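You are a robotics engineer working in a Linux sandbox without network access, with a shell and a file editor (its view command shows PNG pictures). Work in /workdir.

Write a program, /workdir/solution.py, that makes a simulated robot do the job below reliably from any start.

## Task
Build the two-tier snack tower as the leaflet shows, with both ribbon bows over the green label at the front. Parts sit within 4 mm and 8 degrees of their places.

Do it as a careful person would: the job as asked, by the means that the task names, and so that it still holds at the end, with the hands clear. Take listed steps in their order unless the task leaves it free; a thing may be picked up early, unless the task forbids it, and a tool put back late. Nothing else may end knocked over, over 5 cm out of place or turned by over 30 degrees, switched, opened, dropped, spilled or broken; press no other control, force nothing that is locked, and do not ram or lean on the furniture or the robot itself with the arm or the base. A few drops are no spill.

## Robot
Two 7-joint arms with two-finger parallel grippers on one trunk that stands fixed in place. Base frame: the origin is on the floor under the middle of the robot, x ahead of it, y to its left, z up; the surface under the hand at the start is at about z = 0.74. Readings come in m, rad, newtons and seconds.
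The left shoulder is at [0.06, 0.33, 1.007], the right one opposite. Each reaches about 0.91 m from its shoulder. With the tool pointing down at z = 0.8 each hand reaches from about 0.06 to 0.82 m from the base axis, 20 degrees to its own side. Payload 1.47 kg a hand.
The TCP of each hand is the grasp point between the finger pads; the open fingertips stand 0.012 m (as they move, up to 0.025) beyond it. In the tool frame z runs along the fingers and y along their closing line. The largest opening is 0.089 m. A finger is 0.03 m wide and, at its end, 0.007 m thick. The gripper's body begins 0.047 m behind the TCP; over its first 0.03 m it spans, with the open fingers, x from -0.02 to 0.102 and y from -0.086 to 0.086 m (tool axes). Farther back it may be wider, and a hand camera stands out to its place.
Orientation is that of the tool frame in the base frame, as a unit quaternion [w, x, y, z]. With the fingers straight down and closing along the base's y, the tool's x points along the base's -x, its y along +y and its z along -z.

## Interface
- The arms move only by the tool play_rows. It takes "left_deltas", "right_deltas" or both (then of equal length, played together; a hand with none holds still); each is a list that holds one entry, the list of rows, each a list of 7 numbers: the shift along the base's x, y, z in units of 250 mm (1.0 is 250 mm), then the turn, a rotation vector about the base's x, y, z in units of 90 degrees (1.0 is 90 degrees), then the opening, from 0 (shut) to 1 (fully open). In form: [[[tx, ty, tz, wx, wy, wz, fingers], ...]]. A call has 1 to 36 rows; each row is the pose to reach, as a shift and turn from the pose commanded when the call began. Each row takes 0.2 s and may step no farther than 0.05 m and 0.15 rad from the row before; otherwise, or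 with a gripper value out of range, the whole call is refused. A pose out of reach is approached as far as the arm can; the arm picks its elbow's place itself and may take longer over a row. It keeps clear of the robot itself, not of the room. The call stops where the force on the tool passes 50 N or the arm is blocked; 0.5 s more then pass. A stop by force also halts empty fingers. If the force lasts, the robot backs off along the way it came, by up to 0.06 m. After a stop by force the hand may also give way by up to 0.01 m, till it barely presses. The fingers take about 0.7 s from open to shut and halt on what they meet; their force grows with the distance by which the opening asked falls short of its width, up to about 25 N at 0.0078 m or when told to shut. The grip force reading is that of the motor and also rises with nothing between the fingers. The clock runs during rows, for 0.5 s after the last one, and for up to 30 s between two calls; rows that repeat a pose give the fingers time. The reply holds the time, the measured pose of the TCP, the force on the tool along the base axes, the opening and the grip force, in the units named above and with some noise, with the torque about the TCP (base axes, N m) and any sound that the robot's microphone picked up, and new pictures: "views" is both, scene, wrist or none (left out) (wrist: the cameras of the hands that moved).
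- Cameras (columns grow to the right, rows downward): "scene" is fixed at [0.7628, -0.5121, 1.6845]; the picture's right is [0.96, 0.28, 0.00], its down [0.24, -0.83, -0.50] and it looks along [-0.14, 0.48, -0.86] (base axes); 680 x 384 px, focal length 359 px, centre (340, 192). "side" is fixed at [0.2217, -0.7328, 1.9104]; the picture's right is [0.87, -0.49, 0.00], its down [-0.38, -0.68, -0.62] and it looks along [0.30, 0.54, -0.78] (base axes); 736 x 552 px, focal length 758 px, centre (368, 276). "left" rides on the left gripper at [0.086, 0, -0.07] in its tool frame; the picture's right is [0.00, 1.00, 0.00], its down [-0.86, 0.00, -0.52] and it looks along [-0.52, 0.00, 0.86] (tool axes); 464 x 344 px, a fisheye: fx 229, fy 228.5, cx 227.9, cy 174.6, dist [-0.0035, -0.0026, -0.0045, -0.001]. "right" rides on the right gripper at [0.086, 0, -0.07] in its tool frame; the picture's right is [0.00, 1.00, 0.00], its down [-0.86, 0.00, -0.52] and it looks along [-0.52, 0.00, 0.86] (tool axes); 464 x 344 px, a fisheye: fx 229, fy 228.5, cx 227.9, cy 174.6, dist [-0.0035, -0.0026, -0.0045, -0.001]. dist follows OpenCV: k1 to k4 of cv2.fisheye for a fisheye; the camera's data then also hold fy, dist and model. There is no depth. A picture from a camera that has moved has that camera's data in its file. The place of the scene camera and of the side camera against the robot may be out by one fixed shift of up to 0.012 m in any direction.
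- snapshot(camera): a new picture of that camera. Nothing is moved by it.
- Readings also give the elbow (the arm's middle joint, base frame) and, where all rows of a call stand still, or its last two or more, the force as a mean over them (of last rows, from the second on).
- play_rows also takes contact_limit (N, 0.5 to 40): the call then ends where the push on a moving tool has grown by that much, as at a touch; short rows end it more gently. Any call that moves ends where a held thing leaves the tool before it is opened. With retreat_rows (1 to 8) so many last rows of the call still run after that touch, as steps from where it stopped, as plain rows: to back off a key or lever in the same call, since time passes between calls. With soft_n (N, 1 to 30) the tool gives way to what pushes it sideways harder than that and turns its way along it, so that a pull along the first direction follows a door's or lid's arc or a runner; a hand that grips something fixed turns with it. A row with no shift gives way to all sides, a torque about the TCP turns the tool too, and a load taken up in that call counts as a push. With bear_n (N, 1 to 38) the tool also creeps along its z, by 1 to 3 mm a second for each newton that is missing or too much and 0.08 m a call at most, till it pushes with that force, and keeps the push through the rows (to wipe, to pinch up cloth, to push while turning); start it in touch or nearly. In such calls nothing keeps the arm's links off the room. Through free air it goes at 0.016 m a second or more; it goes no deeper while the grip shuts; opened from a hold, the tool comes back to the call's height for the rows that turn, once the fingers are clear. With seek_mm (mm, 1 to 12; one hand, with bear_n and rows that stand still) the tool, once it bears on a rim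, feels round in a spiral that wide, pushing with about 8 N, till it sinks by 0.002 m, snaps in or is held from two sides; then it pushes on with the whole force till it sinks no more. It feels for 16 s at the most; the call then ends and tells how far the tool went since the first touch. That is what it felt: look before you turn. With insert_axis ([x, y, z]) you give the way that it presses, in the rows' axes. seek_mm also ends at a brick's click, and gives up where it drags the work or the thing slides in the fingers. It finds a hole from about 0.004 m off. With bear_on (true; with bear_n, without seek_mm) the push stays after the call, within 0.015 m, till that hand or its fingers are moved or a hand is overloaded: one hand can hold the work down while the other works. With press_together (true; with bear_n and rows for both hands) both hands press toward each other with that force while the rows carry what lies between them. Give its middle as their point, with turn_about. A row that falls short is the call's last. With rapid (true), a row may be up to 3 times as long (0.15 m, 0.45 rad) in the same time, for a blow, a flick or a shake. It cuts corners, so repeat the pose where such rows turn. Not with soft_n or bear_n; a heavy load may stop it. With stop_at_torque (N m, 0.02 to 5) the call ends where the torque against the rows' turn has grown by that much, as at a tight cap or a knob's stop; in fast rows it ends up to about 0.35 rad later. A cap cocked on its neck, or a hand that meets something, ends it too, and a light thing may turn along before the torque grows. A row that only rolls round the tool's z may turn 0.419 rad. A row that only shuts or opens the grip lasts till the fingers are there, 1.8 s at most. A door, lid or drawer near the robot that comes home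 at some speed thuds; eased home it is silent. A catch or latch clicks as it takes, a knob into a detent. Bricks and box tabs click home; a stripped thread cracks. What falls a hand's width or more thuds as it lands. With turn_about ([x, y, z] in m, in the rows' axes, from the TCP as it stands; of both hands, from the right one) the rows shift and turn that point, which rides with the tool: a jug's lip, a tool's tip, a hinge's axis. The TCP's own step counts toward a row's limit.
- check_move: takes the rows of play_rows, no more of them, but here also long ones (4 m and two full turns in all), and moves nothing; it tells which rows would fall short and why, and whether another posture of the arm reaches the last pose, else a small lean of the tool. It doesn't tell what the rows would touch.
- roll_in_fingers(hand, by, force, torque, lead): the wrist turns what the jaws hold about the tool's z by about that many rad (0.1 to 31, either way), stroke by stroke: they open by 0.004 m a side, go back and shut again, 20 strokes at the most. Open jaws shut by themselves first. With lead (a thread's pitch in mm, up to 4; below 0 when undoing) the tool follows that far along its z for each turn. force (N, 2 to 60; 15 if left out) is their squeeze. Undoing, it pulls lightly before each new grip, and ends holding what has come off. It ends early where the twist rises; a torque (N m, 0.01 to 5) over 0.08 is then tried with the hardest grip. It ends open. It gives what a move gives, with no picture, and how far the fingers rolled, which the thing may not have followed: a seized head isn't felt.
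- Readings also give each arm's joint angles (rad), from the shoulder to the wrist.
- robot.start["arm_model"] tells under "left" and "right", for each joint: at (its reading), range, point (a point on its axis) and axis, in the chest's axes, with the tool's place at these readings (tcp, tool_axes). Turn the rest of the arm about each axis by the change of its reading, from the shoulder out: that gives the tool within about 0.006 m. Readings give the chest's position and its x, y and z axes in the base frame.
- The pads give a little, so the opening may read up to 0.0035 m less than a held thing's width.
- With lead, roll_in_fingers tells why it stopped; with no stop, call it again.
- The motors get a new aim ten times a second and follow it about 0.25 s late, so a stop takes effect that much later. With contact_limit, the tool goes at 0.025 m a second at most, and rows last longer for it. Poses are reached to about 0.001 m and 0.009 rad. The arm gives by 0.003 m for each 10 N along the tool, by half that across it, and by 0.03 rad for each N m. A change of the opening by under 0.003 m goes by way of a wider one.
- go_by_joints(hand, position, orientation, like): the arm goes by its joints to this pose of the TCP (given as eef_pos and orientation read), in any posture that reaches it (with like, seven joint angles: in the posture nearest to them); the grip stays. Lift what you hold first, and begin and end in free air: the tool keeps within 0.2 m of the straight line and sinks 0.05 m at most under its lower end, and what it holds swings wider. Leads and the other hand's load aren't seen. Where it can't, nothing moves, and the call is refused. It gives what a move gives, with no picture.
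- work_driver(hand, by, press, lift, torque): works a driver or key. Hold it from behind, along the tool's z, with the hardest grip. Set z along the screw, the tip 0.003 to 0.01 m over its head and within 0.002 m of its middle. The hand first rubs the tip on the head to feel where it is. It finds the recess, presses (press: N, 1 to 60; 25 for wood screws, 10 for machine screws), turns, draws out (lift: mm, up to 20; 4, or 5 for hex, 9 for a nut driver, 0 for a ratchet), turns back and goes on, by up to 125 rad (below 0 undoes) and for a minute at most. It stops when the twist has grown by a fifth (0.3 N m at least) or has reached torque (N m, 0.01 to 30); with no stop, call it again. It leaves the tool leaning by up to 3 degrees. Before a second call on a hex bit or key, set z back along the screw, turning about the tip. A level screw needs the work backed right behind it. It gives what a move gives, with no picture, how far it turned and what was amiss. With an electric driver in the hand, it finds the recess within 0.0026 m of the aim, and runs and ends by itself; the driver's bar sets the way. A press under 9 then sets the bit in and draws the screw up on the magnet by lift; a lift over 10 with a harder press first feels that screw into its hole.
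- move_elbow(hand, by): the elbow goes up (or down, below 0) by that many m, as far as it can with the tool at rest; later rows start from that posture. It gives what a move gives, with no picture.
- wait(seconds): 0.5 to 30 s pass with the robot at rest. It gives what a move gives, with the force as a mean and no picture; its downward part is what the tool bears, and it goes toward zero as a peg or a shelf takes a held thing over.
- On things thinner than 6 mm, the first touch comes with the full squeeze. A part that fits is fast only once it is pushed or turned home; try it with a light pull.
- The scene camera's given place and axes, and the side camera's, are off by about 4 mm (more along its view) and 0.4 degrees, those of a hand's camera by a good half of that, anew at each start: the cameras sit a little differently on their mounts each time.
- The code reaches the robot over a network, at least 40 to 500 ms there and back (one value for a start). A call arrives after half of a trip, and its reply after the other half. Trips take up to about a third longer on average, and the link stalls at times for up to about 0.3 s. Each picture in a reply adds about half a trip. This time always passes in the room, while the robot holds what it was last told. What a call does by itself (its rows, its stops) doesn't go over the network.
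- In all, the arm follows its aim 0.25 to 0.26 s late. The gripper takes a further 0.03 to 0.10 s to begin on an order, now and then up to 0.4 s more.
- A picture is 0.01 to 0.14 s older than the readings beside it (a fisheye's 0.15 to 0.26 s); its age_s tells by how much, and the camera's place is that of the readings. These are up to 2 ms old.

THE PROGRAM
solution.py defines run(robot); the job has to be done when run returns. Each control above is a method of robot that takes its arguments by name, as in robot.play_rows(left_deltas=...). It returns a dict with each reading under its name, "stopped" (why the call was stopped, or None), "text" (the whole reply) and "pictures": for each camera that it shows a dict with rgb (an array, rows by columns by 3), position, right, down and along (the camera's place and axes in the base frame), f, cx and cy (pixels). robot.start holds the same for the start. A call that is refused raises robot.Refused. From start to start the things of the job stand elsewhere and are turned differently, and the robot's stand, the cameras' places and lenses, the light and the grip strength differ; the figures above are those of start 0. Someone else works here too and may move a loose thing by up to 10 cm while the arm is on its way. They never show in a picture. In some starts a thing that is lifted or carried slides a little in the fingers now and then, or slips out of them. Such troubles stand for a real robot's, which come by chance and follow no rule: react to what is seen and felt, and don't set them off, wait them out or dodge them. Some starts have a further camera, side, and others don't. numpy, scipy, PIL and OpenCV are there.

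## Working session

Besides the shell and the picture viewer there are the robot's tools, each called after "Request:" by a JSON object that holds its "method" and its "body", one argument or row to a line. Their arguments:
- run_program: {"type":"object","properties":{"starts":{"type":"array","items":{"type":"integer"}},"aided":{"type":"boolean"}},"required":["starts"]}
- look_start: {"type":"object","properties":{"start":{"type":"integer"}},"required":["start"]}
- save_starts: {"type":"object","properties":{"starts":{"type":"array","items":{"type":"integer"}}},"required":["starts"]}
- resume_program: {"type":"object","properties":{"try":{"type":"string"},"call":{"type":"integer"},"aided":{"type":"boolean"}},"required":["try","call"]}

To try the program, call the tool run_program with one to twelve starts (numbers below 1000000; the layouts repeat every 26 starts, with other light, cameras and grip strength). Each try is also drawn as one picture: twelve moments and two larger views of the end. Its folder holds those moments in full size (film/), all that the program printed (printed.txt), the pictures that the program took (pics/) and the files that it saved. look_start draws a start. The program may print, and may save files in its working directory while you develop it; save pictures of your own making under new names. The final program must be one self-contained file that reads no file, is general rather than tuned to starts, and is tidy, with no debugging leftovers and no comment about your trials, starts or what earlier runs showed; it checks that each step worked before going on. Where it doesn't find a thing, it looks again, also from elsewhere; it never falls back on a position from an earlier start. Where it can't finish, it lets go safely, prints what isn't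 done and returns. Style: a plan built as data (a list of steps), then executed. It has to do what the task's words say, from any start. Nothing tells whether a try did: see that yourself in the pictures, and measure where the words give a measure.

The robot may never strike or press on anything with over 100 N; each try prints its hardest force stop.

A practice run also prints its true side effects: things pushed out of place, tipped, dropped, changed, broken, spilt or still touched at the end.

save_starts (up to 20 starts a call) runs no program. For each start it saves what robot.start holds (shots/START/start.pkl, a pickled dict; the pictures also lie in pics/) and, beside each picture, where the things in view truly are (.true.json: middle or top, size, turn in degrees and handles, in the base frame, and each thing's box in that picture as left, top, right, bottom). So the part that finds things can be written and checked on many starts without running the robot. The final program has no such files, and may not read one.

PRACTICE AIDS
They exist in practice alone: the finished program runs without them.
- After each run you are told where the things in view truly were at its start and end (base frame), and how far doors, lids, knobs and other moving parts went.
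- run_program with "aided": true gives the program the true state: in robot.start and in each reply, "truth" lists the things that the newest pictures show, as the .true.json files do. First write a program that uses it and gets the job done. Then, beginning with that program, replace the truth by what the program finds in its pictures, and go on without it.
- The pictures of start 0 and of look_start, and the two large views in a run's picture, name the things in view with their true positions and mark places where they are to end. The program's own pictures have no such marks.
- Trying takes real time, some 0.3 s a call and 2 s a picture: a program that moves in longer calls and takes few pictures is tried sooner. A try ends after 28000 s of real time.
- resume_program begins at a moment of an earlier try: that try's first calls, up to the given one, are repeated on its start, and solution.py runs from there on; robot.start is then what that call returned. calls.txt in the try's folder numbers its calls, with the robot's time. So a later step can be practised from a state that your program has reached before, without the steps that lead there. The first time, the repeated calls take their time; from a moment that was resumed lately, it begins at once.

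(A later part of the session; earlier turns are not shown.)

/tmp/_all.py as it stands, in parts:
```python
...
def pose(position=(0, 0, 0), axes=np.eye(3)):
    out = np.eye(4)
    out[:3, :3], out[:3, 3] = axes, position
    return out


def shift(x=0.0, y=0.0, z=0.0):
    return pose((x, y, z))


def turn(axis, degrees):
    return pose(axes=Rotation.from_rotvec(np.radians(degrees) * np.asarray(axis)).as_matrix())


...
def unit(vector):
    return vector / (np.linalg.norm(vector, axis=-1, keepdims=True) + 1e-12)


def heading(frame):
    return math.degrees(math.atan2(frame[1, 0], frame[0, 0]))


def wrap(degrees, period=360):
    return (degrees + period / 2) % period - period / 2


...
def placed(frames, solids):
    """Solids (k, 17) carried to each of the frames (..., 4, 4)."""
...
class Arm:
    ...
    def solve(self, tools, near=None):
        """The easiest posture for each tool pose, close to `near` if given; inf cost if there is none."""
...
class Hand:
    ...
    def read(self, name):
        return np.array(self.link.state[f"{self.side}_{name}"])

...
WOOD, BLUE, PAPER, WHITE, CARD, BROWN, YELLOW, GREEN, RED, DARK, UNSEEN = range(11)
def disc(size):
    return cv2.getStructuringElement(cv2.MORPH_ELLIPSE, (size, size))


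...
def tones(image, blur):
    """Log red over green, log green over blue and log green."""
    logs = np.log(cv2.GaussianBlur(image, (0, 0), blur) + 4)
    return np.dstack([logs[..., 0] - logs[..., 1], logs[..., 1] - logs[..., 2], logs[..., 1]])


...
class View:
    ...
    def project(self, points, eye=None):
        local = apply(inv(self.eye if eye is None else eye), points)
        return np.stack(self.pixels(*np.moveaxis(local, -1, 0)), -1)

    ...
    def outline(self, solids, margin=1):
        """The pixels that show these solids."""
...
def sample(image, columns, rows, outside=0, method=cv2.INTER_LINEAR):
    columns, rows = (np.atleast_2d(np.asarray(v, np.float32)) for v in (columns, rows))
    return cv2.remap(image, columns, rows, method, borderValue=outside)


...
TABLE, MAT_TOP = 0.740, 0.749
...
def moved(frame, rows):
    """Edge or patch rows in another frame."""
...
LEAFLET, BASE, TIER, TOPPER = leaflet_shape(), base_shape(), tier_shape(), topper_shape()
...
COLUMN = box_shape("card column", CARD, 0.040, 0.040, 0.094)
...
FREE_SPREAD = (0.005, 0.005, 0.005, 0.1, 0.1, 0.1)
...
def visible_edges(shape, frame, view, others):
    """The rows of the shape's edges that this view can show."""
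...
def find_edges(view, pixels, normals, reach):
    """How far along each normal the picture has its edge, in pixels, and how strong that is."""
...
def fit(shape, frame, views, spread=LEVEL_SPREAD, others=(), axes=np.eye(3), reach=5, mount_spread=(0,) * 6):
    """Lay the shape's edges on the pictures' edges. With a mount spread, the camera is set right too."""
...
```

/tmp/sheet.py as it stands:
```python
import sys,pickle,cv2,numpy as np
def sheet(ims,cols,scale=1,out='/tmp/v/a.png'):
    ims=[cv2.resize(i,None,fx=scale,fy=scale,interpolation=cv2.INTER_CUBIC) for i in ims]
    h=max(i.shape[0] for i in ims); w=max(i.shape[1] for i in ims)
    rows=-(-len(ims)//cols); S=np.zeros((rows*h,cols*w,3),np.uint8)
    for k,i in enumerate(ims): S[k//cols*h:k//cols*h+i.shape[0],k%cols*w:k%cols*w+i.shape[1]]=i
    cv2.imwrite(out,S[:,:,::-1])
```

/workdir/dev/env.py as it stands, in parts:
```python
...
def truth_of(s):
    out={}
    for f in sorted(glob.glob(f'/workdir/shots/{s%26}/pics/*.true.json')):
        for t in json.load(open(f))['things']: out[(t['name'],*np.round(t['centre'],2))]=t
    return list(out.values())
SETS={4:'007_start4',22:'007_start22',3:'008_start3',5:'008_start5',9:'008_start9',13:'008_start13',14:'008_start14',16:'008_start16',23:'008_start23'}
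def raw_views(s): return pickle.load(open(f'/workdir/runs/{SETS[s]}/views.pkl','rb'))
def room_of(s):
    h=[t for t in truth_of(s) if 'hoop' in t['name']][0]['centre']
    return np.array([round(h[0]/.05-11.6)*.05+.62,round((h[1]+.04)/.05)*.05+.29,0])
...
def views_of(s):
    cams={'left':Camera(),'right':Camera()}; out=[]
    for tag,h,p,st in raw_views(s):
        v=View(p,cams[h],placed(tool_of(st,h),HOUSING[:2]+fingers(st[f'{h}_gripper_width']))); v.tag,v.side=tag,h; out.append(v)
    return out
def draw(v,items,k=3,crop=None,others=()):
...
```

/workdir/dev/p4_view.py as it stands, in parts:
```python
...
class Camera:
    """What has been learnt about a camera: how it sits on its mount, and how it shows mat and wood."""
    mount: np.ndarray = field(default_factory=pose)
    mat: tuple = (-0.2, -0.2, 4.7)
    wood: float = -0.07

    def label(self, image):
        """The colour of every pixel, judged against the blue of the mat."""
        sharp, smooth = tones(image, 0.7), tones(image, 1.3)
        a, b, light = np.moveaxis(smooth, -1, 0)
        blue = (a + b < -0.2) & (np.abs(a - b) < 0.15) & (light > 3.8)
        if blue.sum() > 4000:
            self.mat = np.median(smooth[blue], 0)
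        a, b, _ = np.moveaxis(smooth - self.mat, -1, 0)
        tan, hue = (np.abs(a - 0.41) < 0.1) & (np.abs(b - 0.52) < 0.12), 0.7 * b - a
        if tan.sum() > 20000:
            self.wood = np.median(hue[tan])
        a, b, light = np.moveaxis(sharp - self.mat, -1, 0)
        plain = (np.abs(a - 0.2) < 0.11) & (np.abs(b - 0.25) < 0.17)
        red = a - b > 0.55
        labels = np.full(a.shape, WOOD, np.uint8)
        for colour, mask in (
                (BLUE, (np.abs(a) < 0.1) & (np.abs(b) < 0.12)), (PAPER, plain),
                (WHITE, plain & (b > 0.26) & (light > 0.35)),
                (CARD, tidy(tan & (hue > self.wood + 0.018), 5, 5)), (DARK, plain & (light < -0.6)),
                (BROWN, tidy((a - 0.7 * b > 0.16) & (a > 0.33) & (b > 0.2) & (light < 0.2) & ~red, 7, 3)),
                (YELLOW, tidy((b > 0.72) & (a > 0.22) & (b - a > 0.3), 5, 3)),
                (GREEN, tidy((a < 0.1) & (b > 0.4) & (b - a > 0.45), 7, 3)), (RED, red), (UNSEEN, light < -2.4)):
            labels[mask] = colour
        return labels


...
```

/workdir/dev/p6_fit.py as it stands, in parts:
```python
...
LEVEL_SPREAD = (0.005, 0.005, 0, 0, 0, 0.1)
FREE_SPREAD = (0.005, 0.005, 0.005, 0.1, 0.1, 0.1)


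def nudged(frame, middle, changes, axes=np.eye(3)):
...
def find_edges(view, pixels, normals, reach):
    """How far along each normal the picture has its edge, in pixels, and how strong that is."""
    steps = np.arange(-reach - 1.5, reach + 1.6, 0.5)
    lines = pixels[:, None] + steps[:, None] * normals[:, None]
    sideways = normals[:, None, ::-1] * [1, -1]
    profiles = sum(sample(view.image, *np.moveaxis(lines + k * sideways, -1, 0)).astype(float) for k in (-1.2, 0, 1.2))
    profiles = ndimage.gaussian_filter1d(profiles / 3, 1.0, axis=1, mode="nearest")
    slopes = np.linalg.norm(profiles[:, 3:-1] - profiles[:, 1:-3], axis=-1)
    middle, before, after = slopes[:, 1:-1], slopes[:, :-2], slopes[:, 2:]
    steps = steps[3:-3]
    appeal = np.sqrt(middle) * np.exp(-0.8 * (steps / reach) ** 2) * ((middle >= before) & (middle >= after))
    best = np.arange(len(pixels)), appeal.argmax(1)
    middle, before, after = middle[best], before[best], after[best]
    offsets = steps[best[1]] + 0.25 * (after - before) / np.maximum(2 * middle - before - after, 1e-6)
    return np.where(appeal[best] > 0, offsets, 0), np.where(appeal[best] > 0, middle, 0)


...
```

View /tmp/v/a.png

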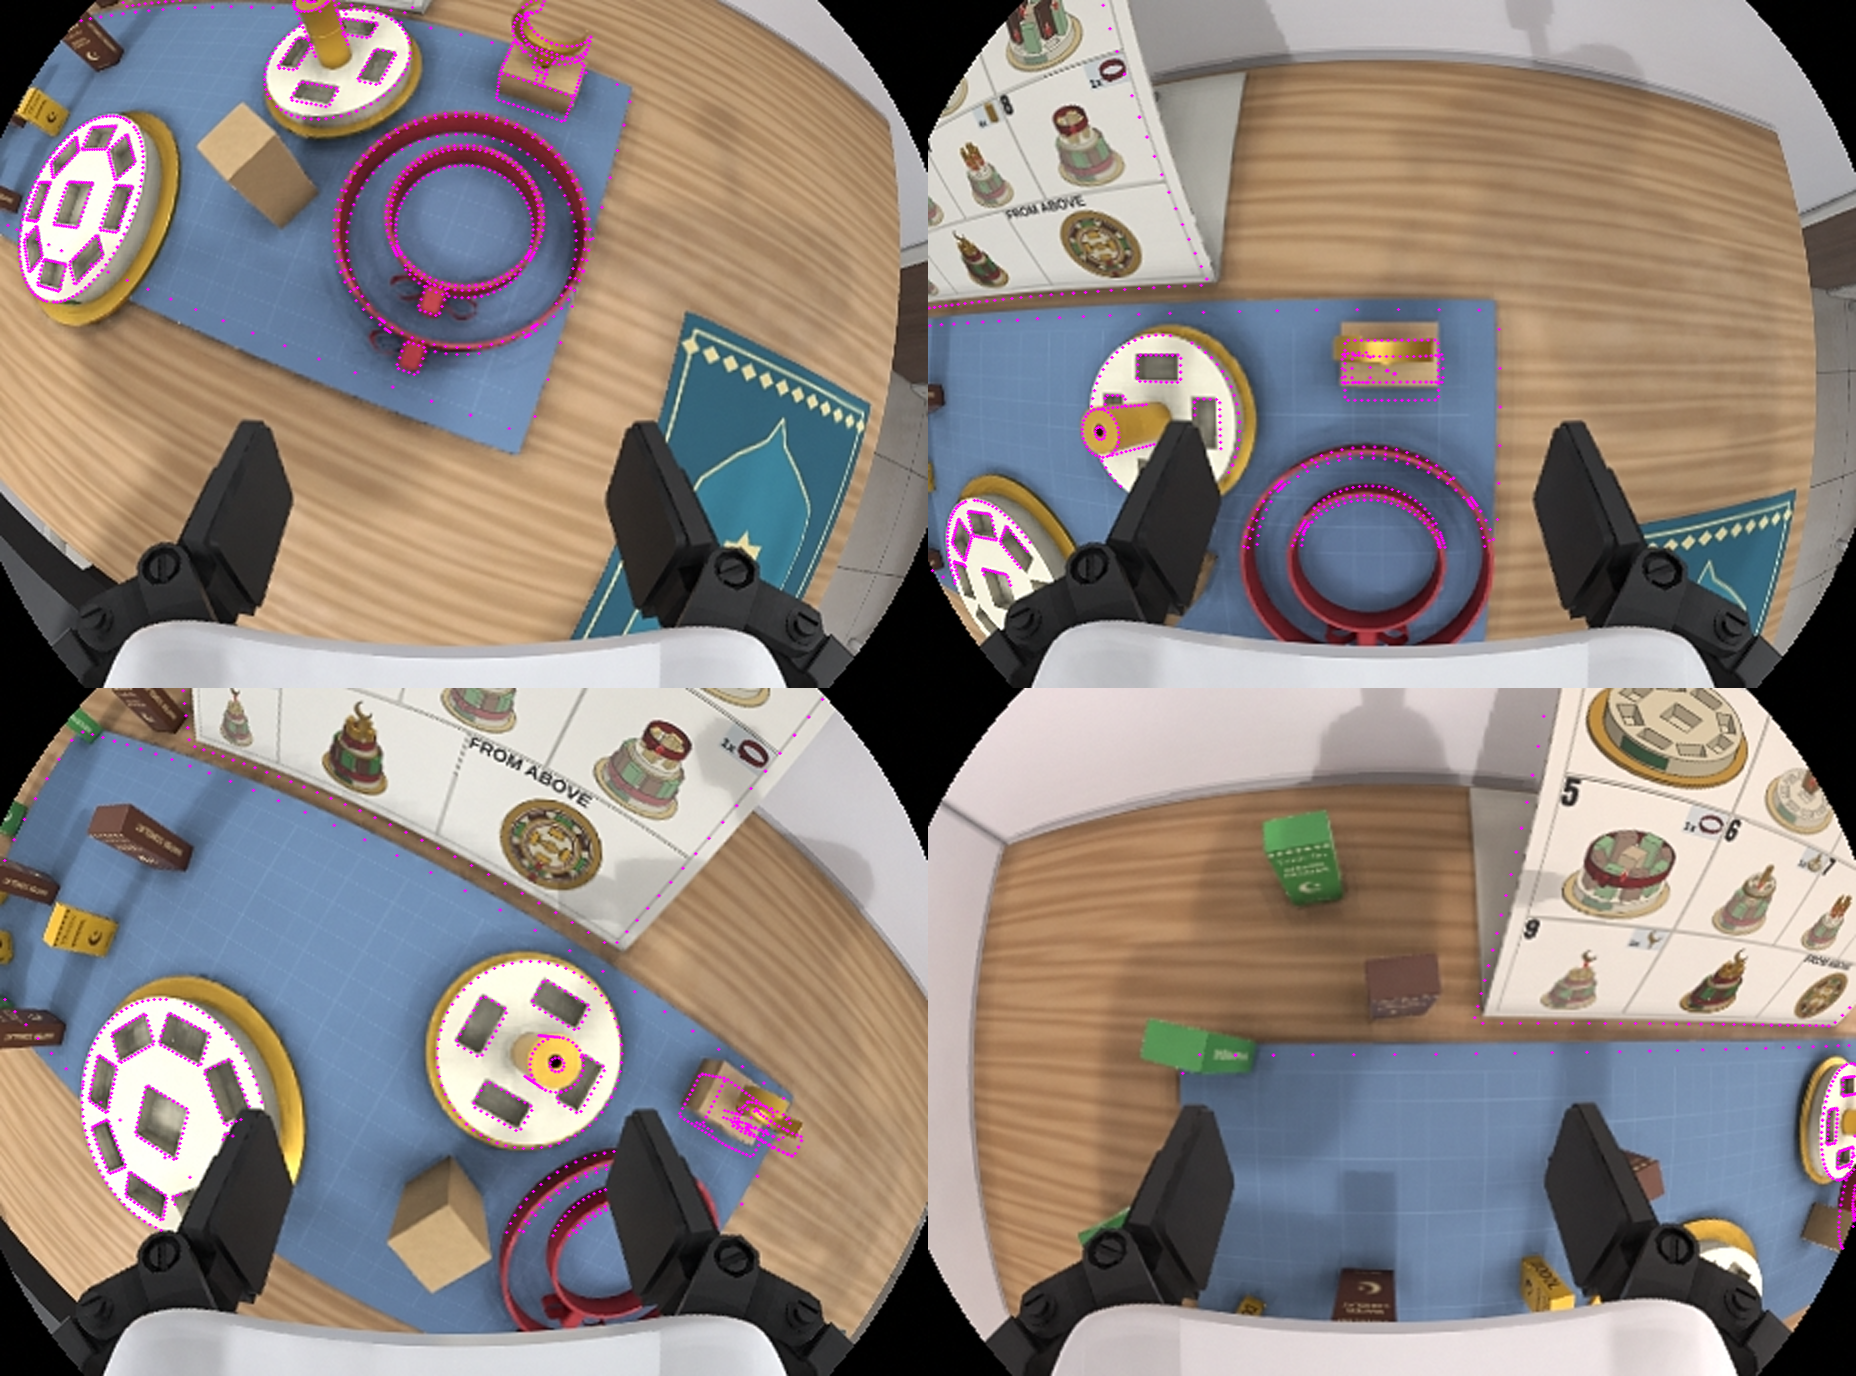

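```bash
cd /workdir/dev; cat >> env.py <<'E'
def resid(shape,F,v,others=(),reach=2.5):
    e=visible_edges(shape,F,v,others)
    if not len(e): return e,np.zeros(0),np.zeros(0),np.zeros(0)
    w=moved(F,e); p=v.project(w[:,:3]); n=unit(v.project(w[:,:3]+.001*w[:,3:6])-p)[:,::-1]*[1,-1]
    out=np.where((np.abs(e[:,5])>.9)[:,None],unit(w[:,6:9]+w[:,9:12]),np.cross(w[:,3:6],F[:3,2])); g=((v.project(w[:,:3]+.001*out)-p)*n).sum(1)
    m,s=find_edges(v,p,n,reach); return e,m*np.sign(g),np.abs(g),s
def calibrate(s,V):
    b=[t for t in truth_of(s) if 'base' in t['name']][0]
    F=shift(*b['centre'][:2],MAT_TOP)@turn(Z,b['yaw']+90); out={}
    for h in('left','right'):
        vs=[v for v in V if v.side==h and v.tag=='calib']
        f=fit(BASE,F,vs,reach=7,mount_spread=[.003]*3+[.005]*3); out[h]=fit(BASE,f.frame,vs,reach=3,mount_spread=[.003]*3+[.005]*3).frame
    return out
E
python3 - <<'E'
from env import *
for s in SETS:
    V=views_of(s); C=calibrate(s,V)
    for h in C:
        line=f'{s} {h:5}'
        for v in [v for v in V if v.side==h and v.tag=='calib']:
            f=fit(BASE,C[h],[v],FREE_SPREAD,reach=3); e,m,g,st=resid(BASE,f.frame,v); r=np.hypot(e[:,0],e[:,1])
            line+=f' | {f.support:.2f} {((f.frame-C[h])[:3,3]*1e3).round(1)} '+' '.join(f'{np.median(m[k]):.2f}' for k in(r<.035,(r>.05)&(r<.085),r>.085))
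        print(line)
E
```

```text
4 left  | 0.92 [-0.1  0.1 -0. ] -0.60 -0.50 0.22 | 0.97 [ 0.2 -0.1  0.3] -0.61 -0.50 0.21 | 0.92 [-0.2 -0.1  0.2] -0.59 -0.51 0.25
4 right | 0.98 [-0.   0.1  0.6] -0.53 -0.38 0.26 | 0.99 [0.3 0.  0. ] -0.59 -0.46 0.22 | 0.97 [-0.1 -0.1 -0. ] -0.52 -0.46 0.30
22 left  | 0.98 [-0.3  0.1  0.2] -0.58 -0.48 0.23 | 0.98 [0.6 0.1 0.8] -0.56 -0.46 0.22 | 0.96 [-0.2 -0.2  0.2] -0.58 -0.47 0.24
22 right | 0.98 [ 0.2 -0.1 -0.1] -0.47 -0.37 0.27 | 0.99 [-0.2 -0.  -0.1] -0.53 -0.42 0.22 | 0.97 [0.1 0.3 0.4] -0.51 -0.39 0.31
3 left  | 0.87 [-0.1 -0.9  1.6] -0.66 -0.55 0.17 | 0.85 [-0.3  0.2 -0.2] -0.70 -0.58 0.15 | 0.83 [ 0.3  0.3 -0. ] -0.68 -0.56 0.23
3 right | 0.94 [-0.  -0.1 -0.3] -0.64 -0.50 0.22 | 0.92 [-0.1  0.3  0.5] -0.63 -0.56 0.17 | 0.94 [ 0.2 -0.   0.6] -0.62 -0.50 0.23
5 left  | 0.96 [-0.  -0.1  0.2] -0.61 -0.49 0.22 | 0.96 [ 0.  -0.  -0.1] -0.65 -0.51 0.21 | 0.93 [-0.   0.1  0.1] -0.57 -0.47 0.25
5 right | 0.94 [-0.2 -0.   0.3] -0.60 -0.48 0.23 | 0.92 [0.3 0.2 0.2] -0.66 -0.55 0.19 | 0.93 [-0.1 -0.2  0.7] -0.60 -0.51 0.21
9 left  | 0.68 [-0.1  0.2  0.5] -0.78 -0.65 0.13 | 0.68 [ 0.2 -0.2  0.3] -0.80 -0.74 0.10 | 0.64 [-0.2 -0.1  0.5] -0.82 -0.67 0.12
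9 right | 0.98 [ 0.  -0.1 -0. ] -0.48 -0.35 0.26 | 0.99 [-0.1  0.1  0.1] -0.57 -0.43 0.23 | 0.98 [ 0.1  0.  -0. ] -0.51 -0.37 0.28
13 left  | 0.88 [-0.5 -0.1  0.8] -0.67 -0.57 0.19 | 0.86 [0.3 0.2 0.2] -0.69 -0.58 0.16 | 0.88 [ 0.  -0.2  0.1] -0.63 -0.54 0.22
13 right | 0.99 [-0.1  0.  -0.4] -0.48 -0.39 0.25 | 0.99 [0.1 0.2 0.2] -0.55 -0.44 0.24 | 0.97 [ 0.1 -0.   1. ] -0.49 -0.40 0.26
14 left  | 0.94 [-0.  0.  0.] -0.61 -0.51 0.22 | 0.96 [ 0.1 -0.   0.1] -0.59 -0.47 0.23 | 0.93 [-0.  -0.1  0.1] -0.64 -0.53 0.22
14 right | 0.74 [ 0.  -0.1 -0.1] -0.67 -0.63 0.15 | 0.69 [0.4 0.5 1.2] -0.75 -0.69 0.12 | 0.66 [ 0.  -0.5  1. ] -0.81 -0.70 0.14
16 left  | 0.72 [-0.2 -0.2 -0. ] -0.75 -0.66 0.12 | 0.73 [0.  0.4 0.4] -0.79 -0.70 0.10 | 0.73 [ 0.4 -0.4  1.2] -0.73 -0.65 0.13
16 right | 0.99 [ 0.4 -0.1  0.4] -0.49 -0.40 0.27 | 1.00 [-0.4 -0.2 -0.3] -0.53 -0.41 0.23 | 0.98 [-0.   0.4 -0. ] -0.49 -0.40 0.25
23 left  | 0.99 [ 0.1 -0.1  0.8] -0.54 -0.40 0.25 | 0.95 [-0.1 -0.2  0.4] -0.63 -0.49 0.22 | 0.98 [-0.   0.1 -0.7] -0.51 -0.43 0.28
23 right | 0.98 [ 0.4 -0.2  1.1] -0.54 -0.41 0.24 | 0.92 [-0.2 -0.2 -0.2] -0.65 -0.54 0.17 | 0.95 [ 0.   0.2 -0.4] -0.61 -0.47 0.23
```

```bash
cd /workdir/dev; python3 - <<'E'
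s=open('p6_fit.py').read()
a=s.index('    profiles = sum(sample('); b=s.index('    middle, before, after = slopes')
s=s[:a]+'''    light = sum(LINEAR[sample(view.image, *np.moveaxis(lines + k * sideways, -1, 0))] for k in (-1.2, 0, 1.2)) / 3
    light = ndimage.gaussian_filter1d(light, 1.0, axis=1, mode="nearest")
    scale = 116 / (light.mean(1, keepdims=True) + 0.003) ** 0.55
    slopes = np.linalg.norm((light[:, 3:-1] - light[:, 1:-3]) * scale, axis=-1)
'''+s[b:]
s=s.replace('''FREE_SPREAD = (0.005, 0.005, 0.005, 0.1, 0.1, 0.1)
''','''FREE_SPREAD = (0.005, 0.005, 0.005, 0.1, 0.1, 0.1)
LINEAR = np.linspace(0, 1, 256) ** 2.2
''')
open('p6_fit.py','w').write(s)
E
cat > /tmp/t1.py <<'E'
from env import *
import env
for g in (2.2,3.0):
  env.LINEAR[:]=np.linspace(0,1,256)**g
  for s in (4,22,3,9,14):
    V=views_of(s); C=calibrate(s,V)
    for h in C:
        line=f'{s} {h:5}'
        for v in [v for v in V if v.side==h and v.tag=='calib']:
            f=fit(BASE,C[h],[v],FREE_SPREAD,reach=3); e,m,g,st=resid(BASE,f.frame,v); r=np.hypot(e[:,0],e[:,1])
            line+=f' | {f.support:.2f} {((f.frame-C[h])[:3,3]*1e3).round(1)} '+' '.join(f'{np.median(m[k]):.2f}' for k in(r<.035,(r>.05)&(r<.085),r>.085))
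        print(line,(v.camera.mount[:3,3]*1e3).round(1))
E
python3 -c "exec(open('/tmp/t1.py').read())"
```

```text
4 left  | 1.00 [-0.   0.1 -0.2] -0.27 -0.14 0.19 | 1.00 [ 0.1 -0.   0.2] -0.28 -0.14 0.19 | 0.98 [-0.1  0.   0.1] -0.26 -0.13 0.23 [ 1.8  0.3 -1.9]
4 right | 0.99 [-0.1  0.   0.5] -0.26 -0.11 0.19 | 1.00 [ 0.2  0.1 -0.1] -0.28 -0.13 0.17 | 0.98 [-0.  -0.1 -0.1] -0.22 -0.12 0.25 [ 0.6 -0.4  3.3]
22 left  | 1.00 [-0.1  0.1 -0. ] -0.26 -0.15 0.17 | 1.00 [ 0.4 -0.   0.6] -0.25 -0.13 0.16 | 0.98 [-0.2 -0.1  0. ] -0.27 -0.12 0.23 [-2.9  1.5 -1.1]
22 right | 0.99 [ 0.2 -0.  -0.3] -0.22 -0.12 0.20 | 1.00 [-0.2 -0.1 -0.2] -0.27 -0.15 0.17 | 0.98 [0.  0.2 0.3] -0.26 -0.12 0.24 [-1.2  1.1  8. ]
3 left  | 1.00 [-0.  -0.5  0.8] -0.23 -0.13 0.18 | 1.00 [-0.6  0.4 -0.9] -0.28 -0.14 0.17 | 0.98 [ 0.3  0.  -0.8] -0.24 -0.13 0.25 [-1.1 -3.4  2.2]
3 right | 1.00 [ 0.   0.  -0.6] -0.26 -0.12 0.21 | 1.00 [-0.   0.1  0.2] -0.27 -0.15 0.16 | 0.98 [ 0.  -0.   0.4] -0.23 -0.12 0.21 [ 0.7 -0.5  3.3]
9 left  | 1.00 [-0.1  0.2  0.2] -0.28 -0.17 0.20 | 1.00 [ 0.2 -0.2 -0.1] -0.31 -0.18 0.17 | 0.97 [-0.2 -0.   0.2] -0.29 -0.16 0.25 [ 0.3 -0.3  1.7]
9 right | 0.99 [ 0.1 -0.  -0. ] -0.19 -0.09 0.17 | 1.00 [-0.   0.   0.1] -0.28 -0.12 0.18 | 0.98 [ 0. -0. -0.] -0.21 -0.10 0.21 [-0.4  0.6  4.1]
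14 left  | 1.00 [ 0.  -0.  -0.1] -0.27 -0.15 0.20 | 1.00 [0. 0. 0.] -0.26 -0.14 0.18 | 0.98 [0.  0.  0.1] -0.30 -0.15 0.21 [1.5 0.9 1.8]
14 right | 0.98 [-0.2  0.  -0.4] -0.27 -0.15 0.20 | 1.00 [0.3 0.4 0.7] -0.31 -0.18 0.19 | 0.98 [-0.1 -0.3  0.5] -0.29 -0.16 0.23 [1.6 4.3 3.6]
4 left  | 1.00 [-0.   0.1 -0.2] -0.11 0.00 0.09 | 1.00 [ 0.1 -0.   0.2] -0.10 0.01 0.09 | 0.99 [-0.1  0.   0.1] -0.11 0.01 0.14 [ 1.9  0.4 -1.9]
4 right | 0.99 [-0.1  0.   0.5] -0.12 0.01 0.10 | 1.00 [ 0.2  0.1 -0.1] -0.13 -0.01 0.09 | 0.98 [-0.  -0.1 -0.1] -0.10 0.01 0.16 [ 0.6 -0.3  3.2]
22 left  | 1.00 [-0.1  0.1 -0.1] -0.12 -0.01 0.09 | 1.00 [ 0.4 -0.   0.6] -0.11 -0.00 0.08 | 0.98 [-0.2 -0.1  0.1] -0.13 0.00 0.14 [-2.9  1.7 -1.2]
22 right | 0.99 [ 0.2  0.  -0.3] -0.11 -0.02 0.13 | 1.00 [-0.2 -0.1 -0.3] -0.14 -0.03 0.11 | 0.98 [0.  0.2 0.2] -0.12 -0.02 0.16 [-1.2  1.1  7.9]
3 left  | 1.00 [ 0.  -0.4  0.7] -0.04 0.03 0.08 | 1.00 [-0.7  0.4 -1. ] -0.09 0.01 0.07 | 0.98 [ 0.3 -0.  -0.8] -0.07 0.02 0.11 [-1.3 -3.6  2.2]
3 right | 1.00 [ 0.   0.  -0.6] -0.09 0.02 0.10 | 1.00 [0.  0.  0.2] -0.11 0.00 0.08 | 0.98 [-0.  -0.   0.4] -0.07 0.03 0.10 [ 0.6 -0.4  3.3]
9 left  | 1.00 [-0.1  0.1  0.2] -0.08 0.03 0.07 | 1.00 [ 0.2 -0.1 -0.1] -0.09 0.03 0.06 | 0.98 [-0.1 -0.   0.3] -0.09 0.03 0.12 [ 0.6 -0.2  1.7]
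9 right | 0.99 [ 0. -0. -0.] -0.08 0.01 0.08 | 1.00 [-0.   0.   0.1] -0.14 -0.01 0.11 | 0.98 [ 0. -0. -0.] -0.09 0.01 0.15 [-0.4  0.5  4.1]
14 left  | 1.00 [ 0.  -0.  -0.1] -0.10 -0.01 0.09 | 1.00 [0.  0.  0.1] -0.12 0.00 0.07 | 0.99 [0.  0.  0.1] -0.14 -0.01 0.12 [1.5 0.8 1.8]
14 right | 0.99 [-0.2  0.1 -0.4] -0.08 0.04 0.06 | 1.00 [0.4 0.4 0.7] -0.11 0.02 0.06 | 0.99 [-0.1 -0.3  0.5] -0.07 0.02 0.09 [1.4 4.4 3.5]
```

```bash
cd /workdir/dev; sed -i 's/LINEAR = np.linspace(0, 1, 256) \*\* 2.2/LINEAR = np.linspace(0, 1, 256) ** 2.5/; s/scale = 116 \/ (light.mean(1, keepdims=True) + 0.003) \*\* 0.55/scale = 102 \/ (light.mean(1, keepdims=True) + 0.002) ** 0.6/' p6_fit.py
cat > /tmp/t2.py <<'E'
from env import *
# features for card vs wood
rng=np.random.default_rng(0); Xs=[];Ys=[]
for s in SETS:
    V=views_of(s); calibrate(s,V); t=[t for t in truth_of(s) if 'card' in t['name']][0]; o=room_of(s)
    if t['tilt']==0: F=pose(t['centre'])@turn(Z,t['yaw'])@shift(z=-.047)
    else: F=pose(t['centre'])@turn(Z,t['yaw'])@turn(X,90)@shift(z=-.047)
    f=fit(COLUMN,F,V); 
    if f.support<.5: F=pose(t['centre'])@turn(Z,t['yaw'])@turn(Y,90)@shift(z=-.047); f=fit(COLUMN,F,V)
    print(s,f.support,f.count,(f.frame-F)[:3,3]*1e3)
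    for v in V:
        im=v.image.astype(np.float32); T=tones(im,1.3); a,b,l=np.moveaxis(T,-1,0)
        blue=(a+b<-.2)&(np.abs(a-b)<.15)&(l>3.8); T=T-np.median(T[blue],0); a,b,l=np.moveaxis(T,-1,0)
        tan=(np.abs(a-.41)<.1)&(np.abs(b-.52)<.12)&(v.labels!=UNSEEN)
        if tan.sum()<10000: continue
        T=T-np.median(T[tan],0)
        lg=np.log(im.mean(-1)+4); band=cv2.GaussianBlur(lg,(0,0),1.)-cv2.GaussianBlur(lg,(0,0),2.)
        tex=cv2.medianBlur(np.clip(np.abs(band)*4000,0,255).astype(np.uint8),11).astype(np.float32); tex=np.log((tex+2)/np.median(tex[tan]+2))
        Fe=np.dstack([T,tex]); m=v.outline(placed(f.frame,COLUMN.solids),0); inner=cv2.erode(m.astype(np.uint8),disc(5))>0
        big=cv2.erode(tan.astype(np.uint8),disc(5))>0
        Xs.append(Fe[inner&tan]); Ys.append(np.ones(len(Xs[-1])))
        w=Fe[big&~v.outline(placed(f.frame,COLUMN.solids),3)]; Xs.append(w[rng.integers(len(w),size=2500)]); Ys.append(np.zeros(2500))
Xa=np.vstack(Xs); Y_=np.concatenate(Ys); print(Y_.sum(),len(Y_))
for cols in([0,1],[0,1,2],[0,1,2,3]):
    A=np.c_[Xa[:,cols],np.ones(len(Xa))]; w=np.zeros(A.shape[1])
    for _ in range(20):
        p=1/(1+np.exp(-A@w)); w+=np.linalg.solve((A.T*(p*(1-p)))@A,A.T@(Y_-p))
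    z=A@w; print(w,[(th,round((z[Y_==1]>th).mean(),2),round((z[Y_==0]>th).mean(),3)) for th in(-2,-1,0)])
E
python3 -c "exec(open('/tmp/t2.py').read())"
```

```text
4 0.5909090909090909 792 [ 0.4506 -0.9206  0.    ]
22 0.31137724550898205 334 [-0.5851 -7.8154  0.    ]
3 0.1514360313315927 766 [1.6968 1.1291 0.    ]
5 0.6517285531370038 781 [ 1.3497 -0.397   0.    ]
9 0.5179558011049724 724 [0.2212 3.068  0.    ]
13 0.15964240102171137 783 [1.0775 0.0323 0.    ]
14 0.5317258883248731 788 [-0.201  -1.5922  0.    ]
16 0.4705111402359109 763 [-0.8414  3.4494  0.    ]
23 0.2212486308871851 913 [2.6059 1.5794 0.    ]
107782.0 467782
[-111.2277  108.8322   -2.6324] [(-2, np.float64(0.91), np.float64(0.234)), (-1, np.float64(0.84), np.float64(0.067)), (0, np.float64(0.73), np.float64(0.019))]
[-134.0455   89.9967   -9.1251   -3.4335] [(-2, np.float64(0.95), np.float64(0.064)), (-1, np.float64(0.94), np.float64(0.029)), (0, np.float64(0.9), np.float64(0.019))]
[-129.4614   84.6084   -9.441    -1.0084   -3.5539] [(-2, np.float64(0.95), np.float64(0.062)), (-1, np.float64(0.93), np.float64(0.027)), (0, np.float64(0.9), np.float64(0.017))]
```

```bash
cd /workdir/dev; python3 - <<'E'
s=open('p4_view.py').read()
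s=s.replace('''        a, b, _ = np.moveaxis(smooth - self.mat, -1, 0)
        tan, hue = (np.abs(a - 0.41) < 0.1) & (np.abs(b - 0.52) < 0.12), 0.7 * b - a
''','''        a, b, light = np.moveaxis(smooth - self.mat, -1, 0)
        tan, hue = (np.abs(a - 0.41) < 0.1) & (np.abs(b - 0.52) < 0.12), 0.67 * b - a - 0.068 * light
''').replace('wood: float = -0.07','wood: float = -0.095')
open('p4_view.py','w').write(s)
E
python3 - <<'E'
from env import *
ims=[]
for s in (3,13,23,9):
    V=views_of(s); calibrate(s,V); t=[t for t in truth_of(s) if 'card' in t['name']][0]
    F=pose(t['centre'])@turn(Z,t['yaw'])@turn(X,t['tilt'])@shift(z=-.047); print([round(v.camera.wood,3) for v in V[::8]])
    vs=sorted(V,key=lambda v:-len(visible_edges(COLUMN,F,v,())))[:10:2]
    ims+=[draw(v,[(COLUMN,F)],3,300) for v in vs]
sheet(ims,5)
E
```

```text
[np.float32(-0.104), np.float32(-0.11)]
[np.float32(-0.1), np.float32(-0.093)]
[np.float32(-0.102), np.float32(-0.101)]
[np.float32(-0.099), np.float32(-0.104)]
```

View /tmp/v/a.png

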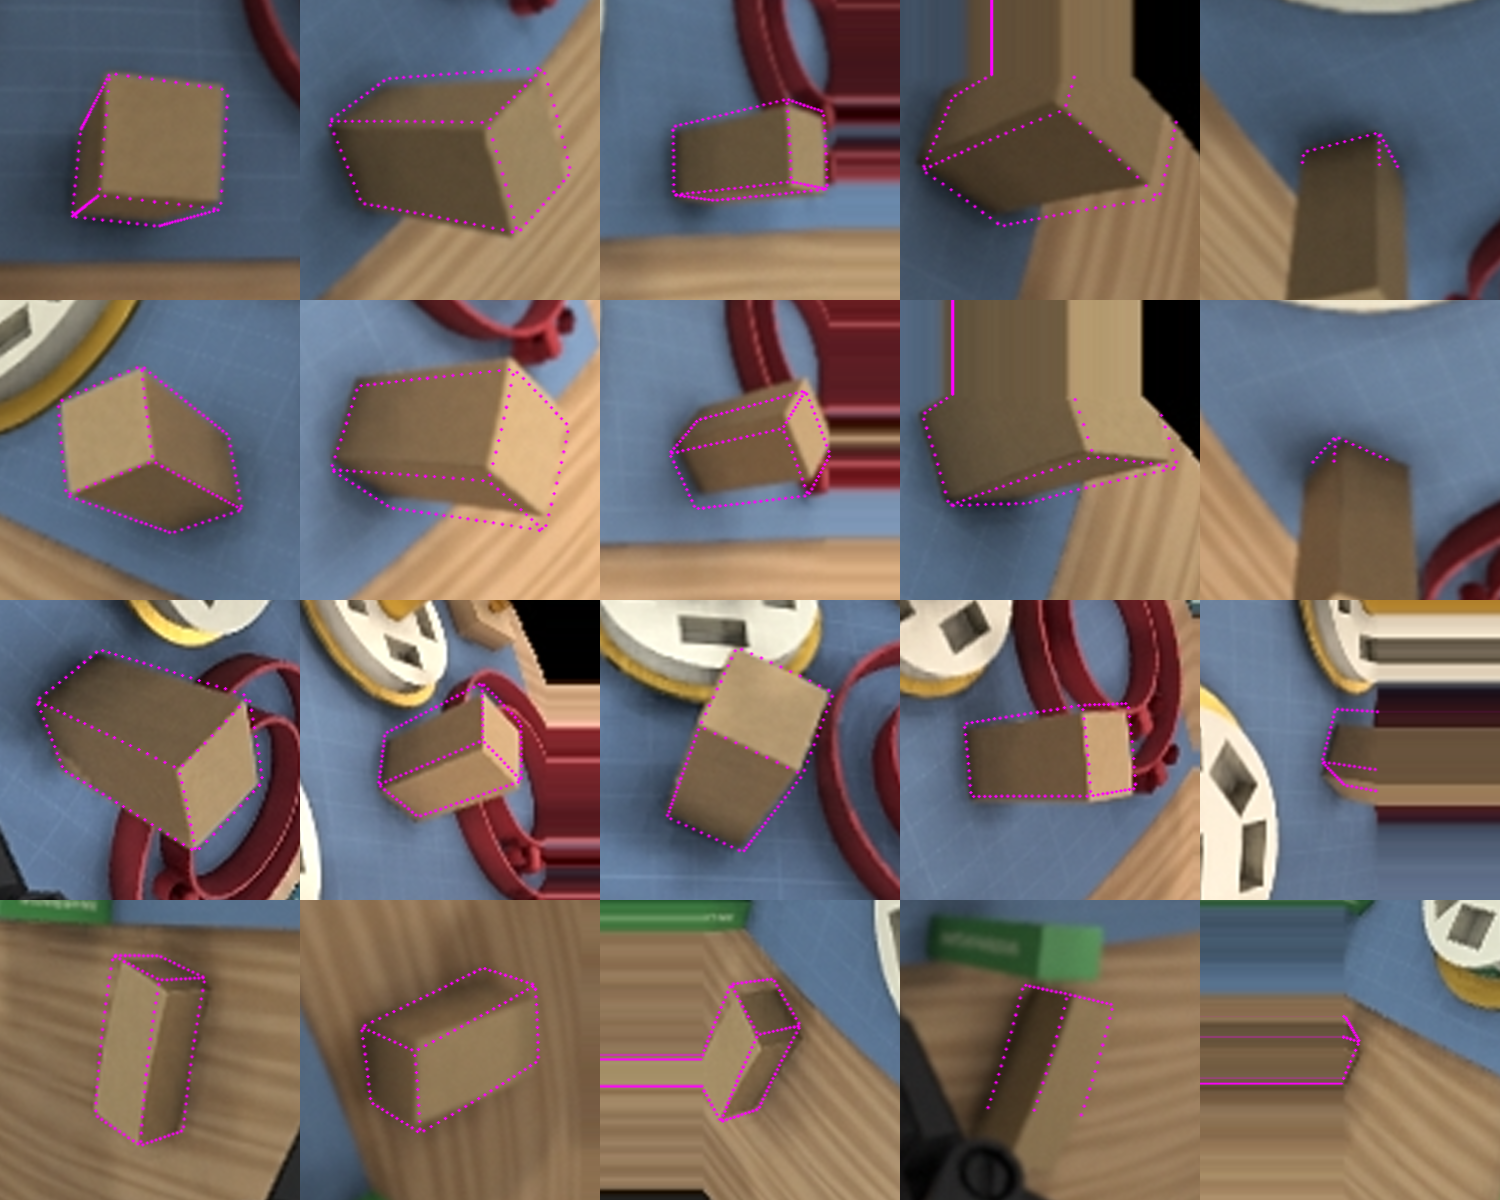

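```bash
cd /workdir/dev; python3 - <<'E'
from env import *
for s in (3,13):
    V=views_of(s); C=calibrate(s,V); R=raw_views(s)
    t=[t for t in truth_of(s) if 'card' in t['name']][0]; F=pose(t['centre'])@turn(Z,t['yaw'])@shift(z=-.047)
    for v,r in zip(V,R):
        f=fit(BASE,C[v.side],[v],reach=6); g=fit(COLUMN,F,[v],reach=7)
        print(s,v.tag,v.side,r[2]['age_s'],f.count,round(f.support,2),((f.frame-C[v.side])[:2,3]*1e3).round(1),'| col',g.count,round(g.support,2),((g.frame-F)[:2,3]*1e3).round(1),round(wrap(heading(g.frame)-heading(F)),1))
E
head -12 ../runs/008_start13/calls.txt
```

```text
3 survey right 0.229 388 1.0 [-3.4  1.7] | col 115 0.59 [ 1.7 -0.1] 2.3
3 survey right 0.213 390 1.0 [-8.  -1.5] | col 88 0.92 [-3.  -1.7] 1.0
3 survey right 0.203 287 1.0 [-6.  -6.5] | col 0 0.0 [0. 0.] 0.0
3 survey right 0.23 354 1.0 [-3.2 -0.8] | col 0 0.0 [0. 0.] 0.0
3 calib right 0.214 392 1.0 [-0.  -0.1] | col 84 0.74 [ 5.  -1.4] 2.1
3 calib right 0.212 392 1.0 [-0.1  0.1] | col 0 0.0 [0. 0.] 0.0
3 calib right 0.219 392 0.98 [ 0.1 -0. ] | col 117 0.85 [ 3.7 -2.5] 1.1
3 calib left 0.244 392 1.0 [ 0.1 -0.3] | col 0 0.0 [0. 0.] 0.0
3 calib left 0.225 392 1.0 [-0.6  0.3] | col 117 0.82 [-1.   3.1] -0.8
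3 calib left 0.226 392 0.99 [0.3 0.1] | col 25 1.0 [-0.6  2.7] -1.3
3 survey left 0.24 267 1.0 [-0.3  0.1] | col 117 0.82 [-0.7  1.8] -0.9
3 survey left 0.224 134 1.0 [-1.7  2.7] | col 0 0.0 [0. 0.] 0.0
3 survey left 0.247 274 0.99 [-3.6  2.2] | col 0 0.0 [0. 0.] 0.0
3 survey left 0.221 388 1.0 [-2.9  0. ] | col 64 0.72 [-3.   4.4] -0.5
3 survey left 0.235 329 1.0 [-3.6  2.4] | col 0 0.0 [0. 0.] 0.0
3 survey left 0.246 387 0.99 [-1.7 -1.3] | col 117 0.84 [-2.7  1.3] -0.5
13 survey right 0.214 387 1.0 [-1.2  0.9] | col 88 0.77 [2.3 0.3] 1.3
13 survey right 0.212 388 1.0 [-3. -1.] | col 117 0.9 [-0.1 -0.6] 0.9
13 survey right 0.211 305 1.0 [-2.5 -1.4] | col 0 0.0 [0. 0.] 0.0
13 survey right 0.194 357 1.0 [-1.5 -0.6] | col 13 1.0 [ 1.5 -0.5] -0.6
13 calib right 0.202 392 1.0 [-0.1 -0. ] | col 81 0.83 [ 3.  -0.1] -0.7
13 calib right 0.22 392 1.0 [0.  0.1] | col 0 0.0 [0. 0.] 0.0
13 calib right 0.209 392 0.96 [ 0.  -0.1] | col 117 0.9 [ 2.4 -1.7] -0.3
13 calib left 0.233 392 1.0 [-0.1  0. ] | col 0 0.0 [0. 0.] 0.0
13 calib left 0.215 392 1.0 [0.1 0.1] | col 117 0.72 [ 4.3 -1.5] 0.4
13 calib left 0.237 392 0.98 [-0.  -0.1] | col 19 0.89 [ 3.7 -0.5] 0.6
13 survey left 0.241 284 1.0 [ 0.9 -3.1] | col 117 0.79 [ 4.4 -5.3] 0.6
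13 survey left 0.238 144 1.0 [ 5.5 -4.5] | col 8 1.0 [ 9.  -4.1] -1.5
13 survey left 0.229 272 0.99 [ 9.1 -5.2] | col 0 0.0 [0. 0.] 0.0
13 survey left 0.216 388 0.99 [ 5.4 -2.6] | col 56 0.8 [ 9.1 -2.7] -2.0
13 survey left 0.215 339 0.99 [10.  -1.9] | col 0 0.0 [0. 0.] 0.0
13 survey left 0.225 388 0.99 [4.4 0.7] | col 117 0.82 [ 8.2 -3.7] 0.6
1 3.6 s go_by_joints
2 8.4 s go_by_joints
3 8.5 s snapshot
4 11.8 s go_by_joints
5 11.9 s snapshot
6 14.4 s go_by_joints
7 14.5 s snapshot
8 15.7 s go_by_joints
9 15.8 s snapshot
10 19.3 s go_by_joints
11 19.4 s snapshot
12 21.1 s go_by_joints
```

```bash
cd /workdir/dev; sed -i "s/vs=\[v for v in V if v.side==h and v.tag=='calib'\]/vs=[v for v in V if v.side==h]/" env.py; python3 - <<'E'
from env import *
for s in (3,13):
    V=views_of(s); C=calibrate(s,V); R=raw_views(s)
    t=[t for t in truth_of(s) if 'card' in t['name']][0]; F=pose(t['centre'])@turn(Z,t['yaw'])@shift(z=-.047)
    for v,r in zip(V,R):
        f=fit(BASE,C[v.side],[v],reach=6); g=fit(COLUMN,F,[v],reach=7)
        print(s,v.tag,v.side,f.count,round(f.support,2),((f.frame-C[v.side])[:2,3]*1e3).round(1),'| col',g.count,round(g.support,2),((g.frame-F)[:2,3]*1e3).round(1),round(wrap(heading(g.frame)-heading(F)),1))
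for s in SETS:
    V=views_of(s); C=calibrate(s,V); b=[t for t in truth_of(s) if 'base' in t['name']][0]; F=shift(*b['centre'][:2],MAT_TOP)@turn(Z,b['yaw']+90)
    for v in V[0],V[-1]:
        m=v.camera.mount; f=fit(BASE,C[v.side],[w for w in V if w.side==v.side])
        print(s,v.side,round(f.support,2),((f.frame-F)[:2,3]*1e3).round(2),round(wrap(heading(f.frame)-heading(F)),2),(m[:3,3]*1e3).round(1),np.degrees(Rotation.from_matrix(m[:3,:3]).as_rotvec()).round(2))
E
```

```text
3 survey right 388 1.0 [-0.2  0.2] | col 115 0.63 [ 0.8 -0. ] 1.5
3 survey right 390 1.0 [-0.1 -0.1] | col 88 0.98 [ 0.4 -0.1] 0.4
3 survey right 289 1.0 [ 0.4 -0.3] | col 0 0.0 [0. 0.] 0.0
3 survey right 355 1.0 [-0.5  1.8] | col 0 0.0 [0. 0.] 0.0
3 calib right 392 1.0 [-0.2 -0.5] | col 84 0.76 [0.9 0.4] 0.9
3 calib right 392 1.0 [-0.   0.1] | col 0 0.0 [0. 0.] 0.0
3 calib right 392 0.98 [ 0.4 -0.1] | col 117 0.86 [0.2 0.2] -0.1
3 calib left 392 1.0 [ 0.2 -0.2] | col 0 0.0 [0. 0.] 0.0
3 calib left 392 1.0 [-0.5  0.5] | col 117 0.85 [0.5 2. ] -0.3
3 calib left 392 0.98 [0.2 0.5] | col 25 1.0 [0.9 2. ] -1.1
3 survey left 267 1.0 [ 0.1 -0.8] | col 117 0.83 [ 0.8 -0.8] -0.4
3 survey left 132 1.0 [0.3 0.1] | col 0 0.0 [0. 0.] 0.0
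3 survey left 276 1.0 [ 0.1 -0.3] | col 0 0.0 [0. 0.] 0.0
3 survey left 389 1.0 [-0.5 -0. ] | col 65 0.75 [0.8 2.9] 0.1
3 survey left 330 1.0 [0.4 1.5] | col 0 0.0 [0. 0.] 0.0
3 survey left 388 0.99 [-0.2 -0.4] | col 117 0.87 [0.2 0.2] -0.3
13 survey right 388 1.0 [0.1 0.3] | col 88 0.76 [1.8 0.1] 0.9
13 survey right 388 1.0 [ 0.  -0.4] | col 117 0.92 [ 1.1 -0.4] 0.5
13 survey right 305 1.0 [ 0.2 -0.2] | col 0 0.0 [0. 0.] 0.0
13 survey right 357 1.0 [-0.4  0.2] | col 13 1.0 [1.5 0.9] -0.8
13 calib right 392 1.0 [-0.2 -0.2] | col 81 0.81 [1.2 0.2] -1.1
13 calib right 392 1.0 [0.1 0.1] | col 0 0.0 [0. 0.] 0.0
13 calib right 392 0.97 [ 0.2 -0.1] | col 117 0.91 [ 1.2 -0.5] -0.7
13 calib left 392 1.0 [-0.3  0.1] | col 0 0.0 [0. 0.] 0.0
13 calib left 392 1.0 [0.3 0.5] | col 117 0.61 [1.3 1.1] -0.8
13 calib left 392 0.98 [-0.  -0.2] | col 19 0.95 [-0.2  0.4] -0.0
13 survey left 282 1.0 [-0.1 -0.2] | col 117 0.75 [0.6 0.3] -0.1
13 survey left 145 1.0 [0.5 1.2] | col 8 1.0 [-0.2  0.1] 0.0
13 survey left 273 0.99 [ 0.2 -0. ] | col 0 0.0 [0. 0.] 0.0
13 survey left 389 0.99 [-0.3 -1.4] | col 56 0.84 [0.  0.1] -2.7
13 survey left 336 1.0 [0.3 1.7] | col 0 0.0 [0. 0.] 0.0
13 survey left 388 0.99 [ 0.2 -0.1] | col 117 0.81 [ 0.6 -0. ] -1.2
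4 right 0.99 [-0.52 -0.01] 0.05 [1.  0.4 3.3] [ 0.06 -0.08  0.06]
4 left 0.95 [-0.24  0.15] -0.04 [ 1.8 -0.1 -2. ] [-0.09  0.09  0.12]
22 right 0.92 [-0.38 -0.53] 0.11 [-0.2  2.   8.1] [ 0.   -0.08 -0.39]
22 left 0.95 [-0.22 -0.52] -0.05 [-2.8  0.9 -1.2] [ 0.04 -0.02 -0.12]
3 right 0.91 [-0.07  0.63] 0.07 [ 1.6 -0.4  3.4] [ 0.15 -0.26 -0.06]
3 left 0.95 [0.49 0.55] 0.11 [-1.7 -3.7  2.4] [-0.29  0.01 -0.14]
5 right 0.98 [ 0.11 -0.19] -0.16 [ 1.6 -0.4  1.3] [-0.01  0.06 -0.46]
5 left 0.99 [ 0.23 -0.26] -0.43 [-1.1 -0.  -2. ] [-0.18  0.12  0.24]
9 right 0.9 [0.48 0.4 ] -0.05 [0.5 1.1 4.2] [ 0.06 -0.22 -0.29]
9 left 0.95 [ 0.15 -0.09] -0.1 [ 1.  -0.8  1.7] [-0.27 -0.51 -0.07]
13 right 0.99 [0.83 0.21] 0.11 [ 0.3  1.  -1.5] [ 0.1  -0.1  -0.36]
13 left 0.96 [0.35 0.31] -0.05 [ 2.1 -2.2  1.4] [-0.38  0.15 -0.29]
14 right 0.87 [-0.38 -0.12] -0.02 [1.5 3.2 4. ] [0.11 0.03 0.01]
14 left 0.99 [-0.11  0.23] 0.06 [1.2 0.5 1.6] [-0.27  0.08 -0.17]
16 right 0.98 [-0.53  1.05] -0.01 [-1.1  2.  -0.2] [ 0.18 -0.02  0.1 ]
16 left 0.91 [-0.51  0.04] 0.04 [-1.2  3.5 -2.3] [0.3  0.32 0.2 ]
23 right 0.96 [1.12 0.83] 0.22 [3.8 0.9 1. ] [ 0.04 -0.19  0.08]
23 left 0.9 [0.4  0.37] 0.16 [-1.6  2.3 -1.2] [0.   0.11 0.37]
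```

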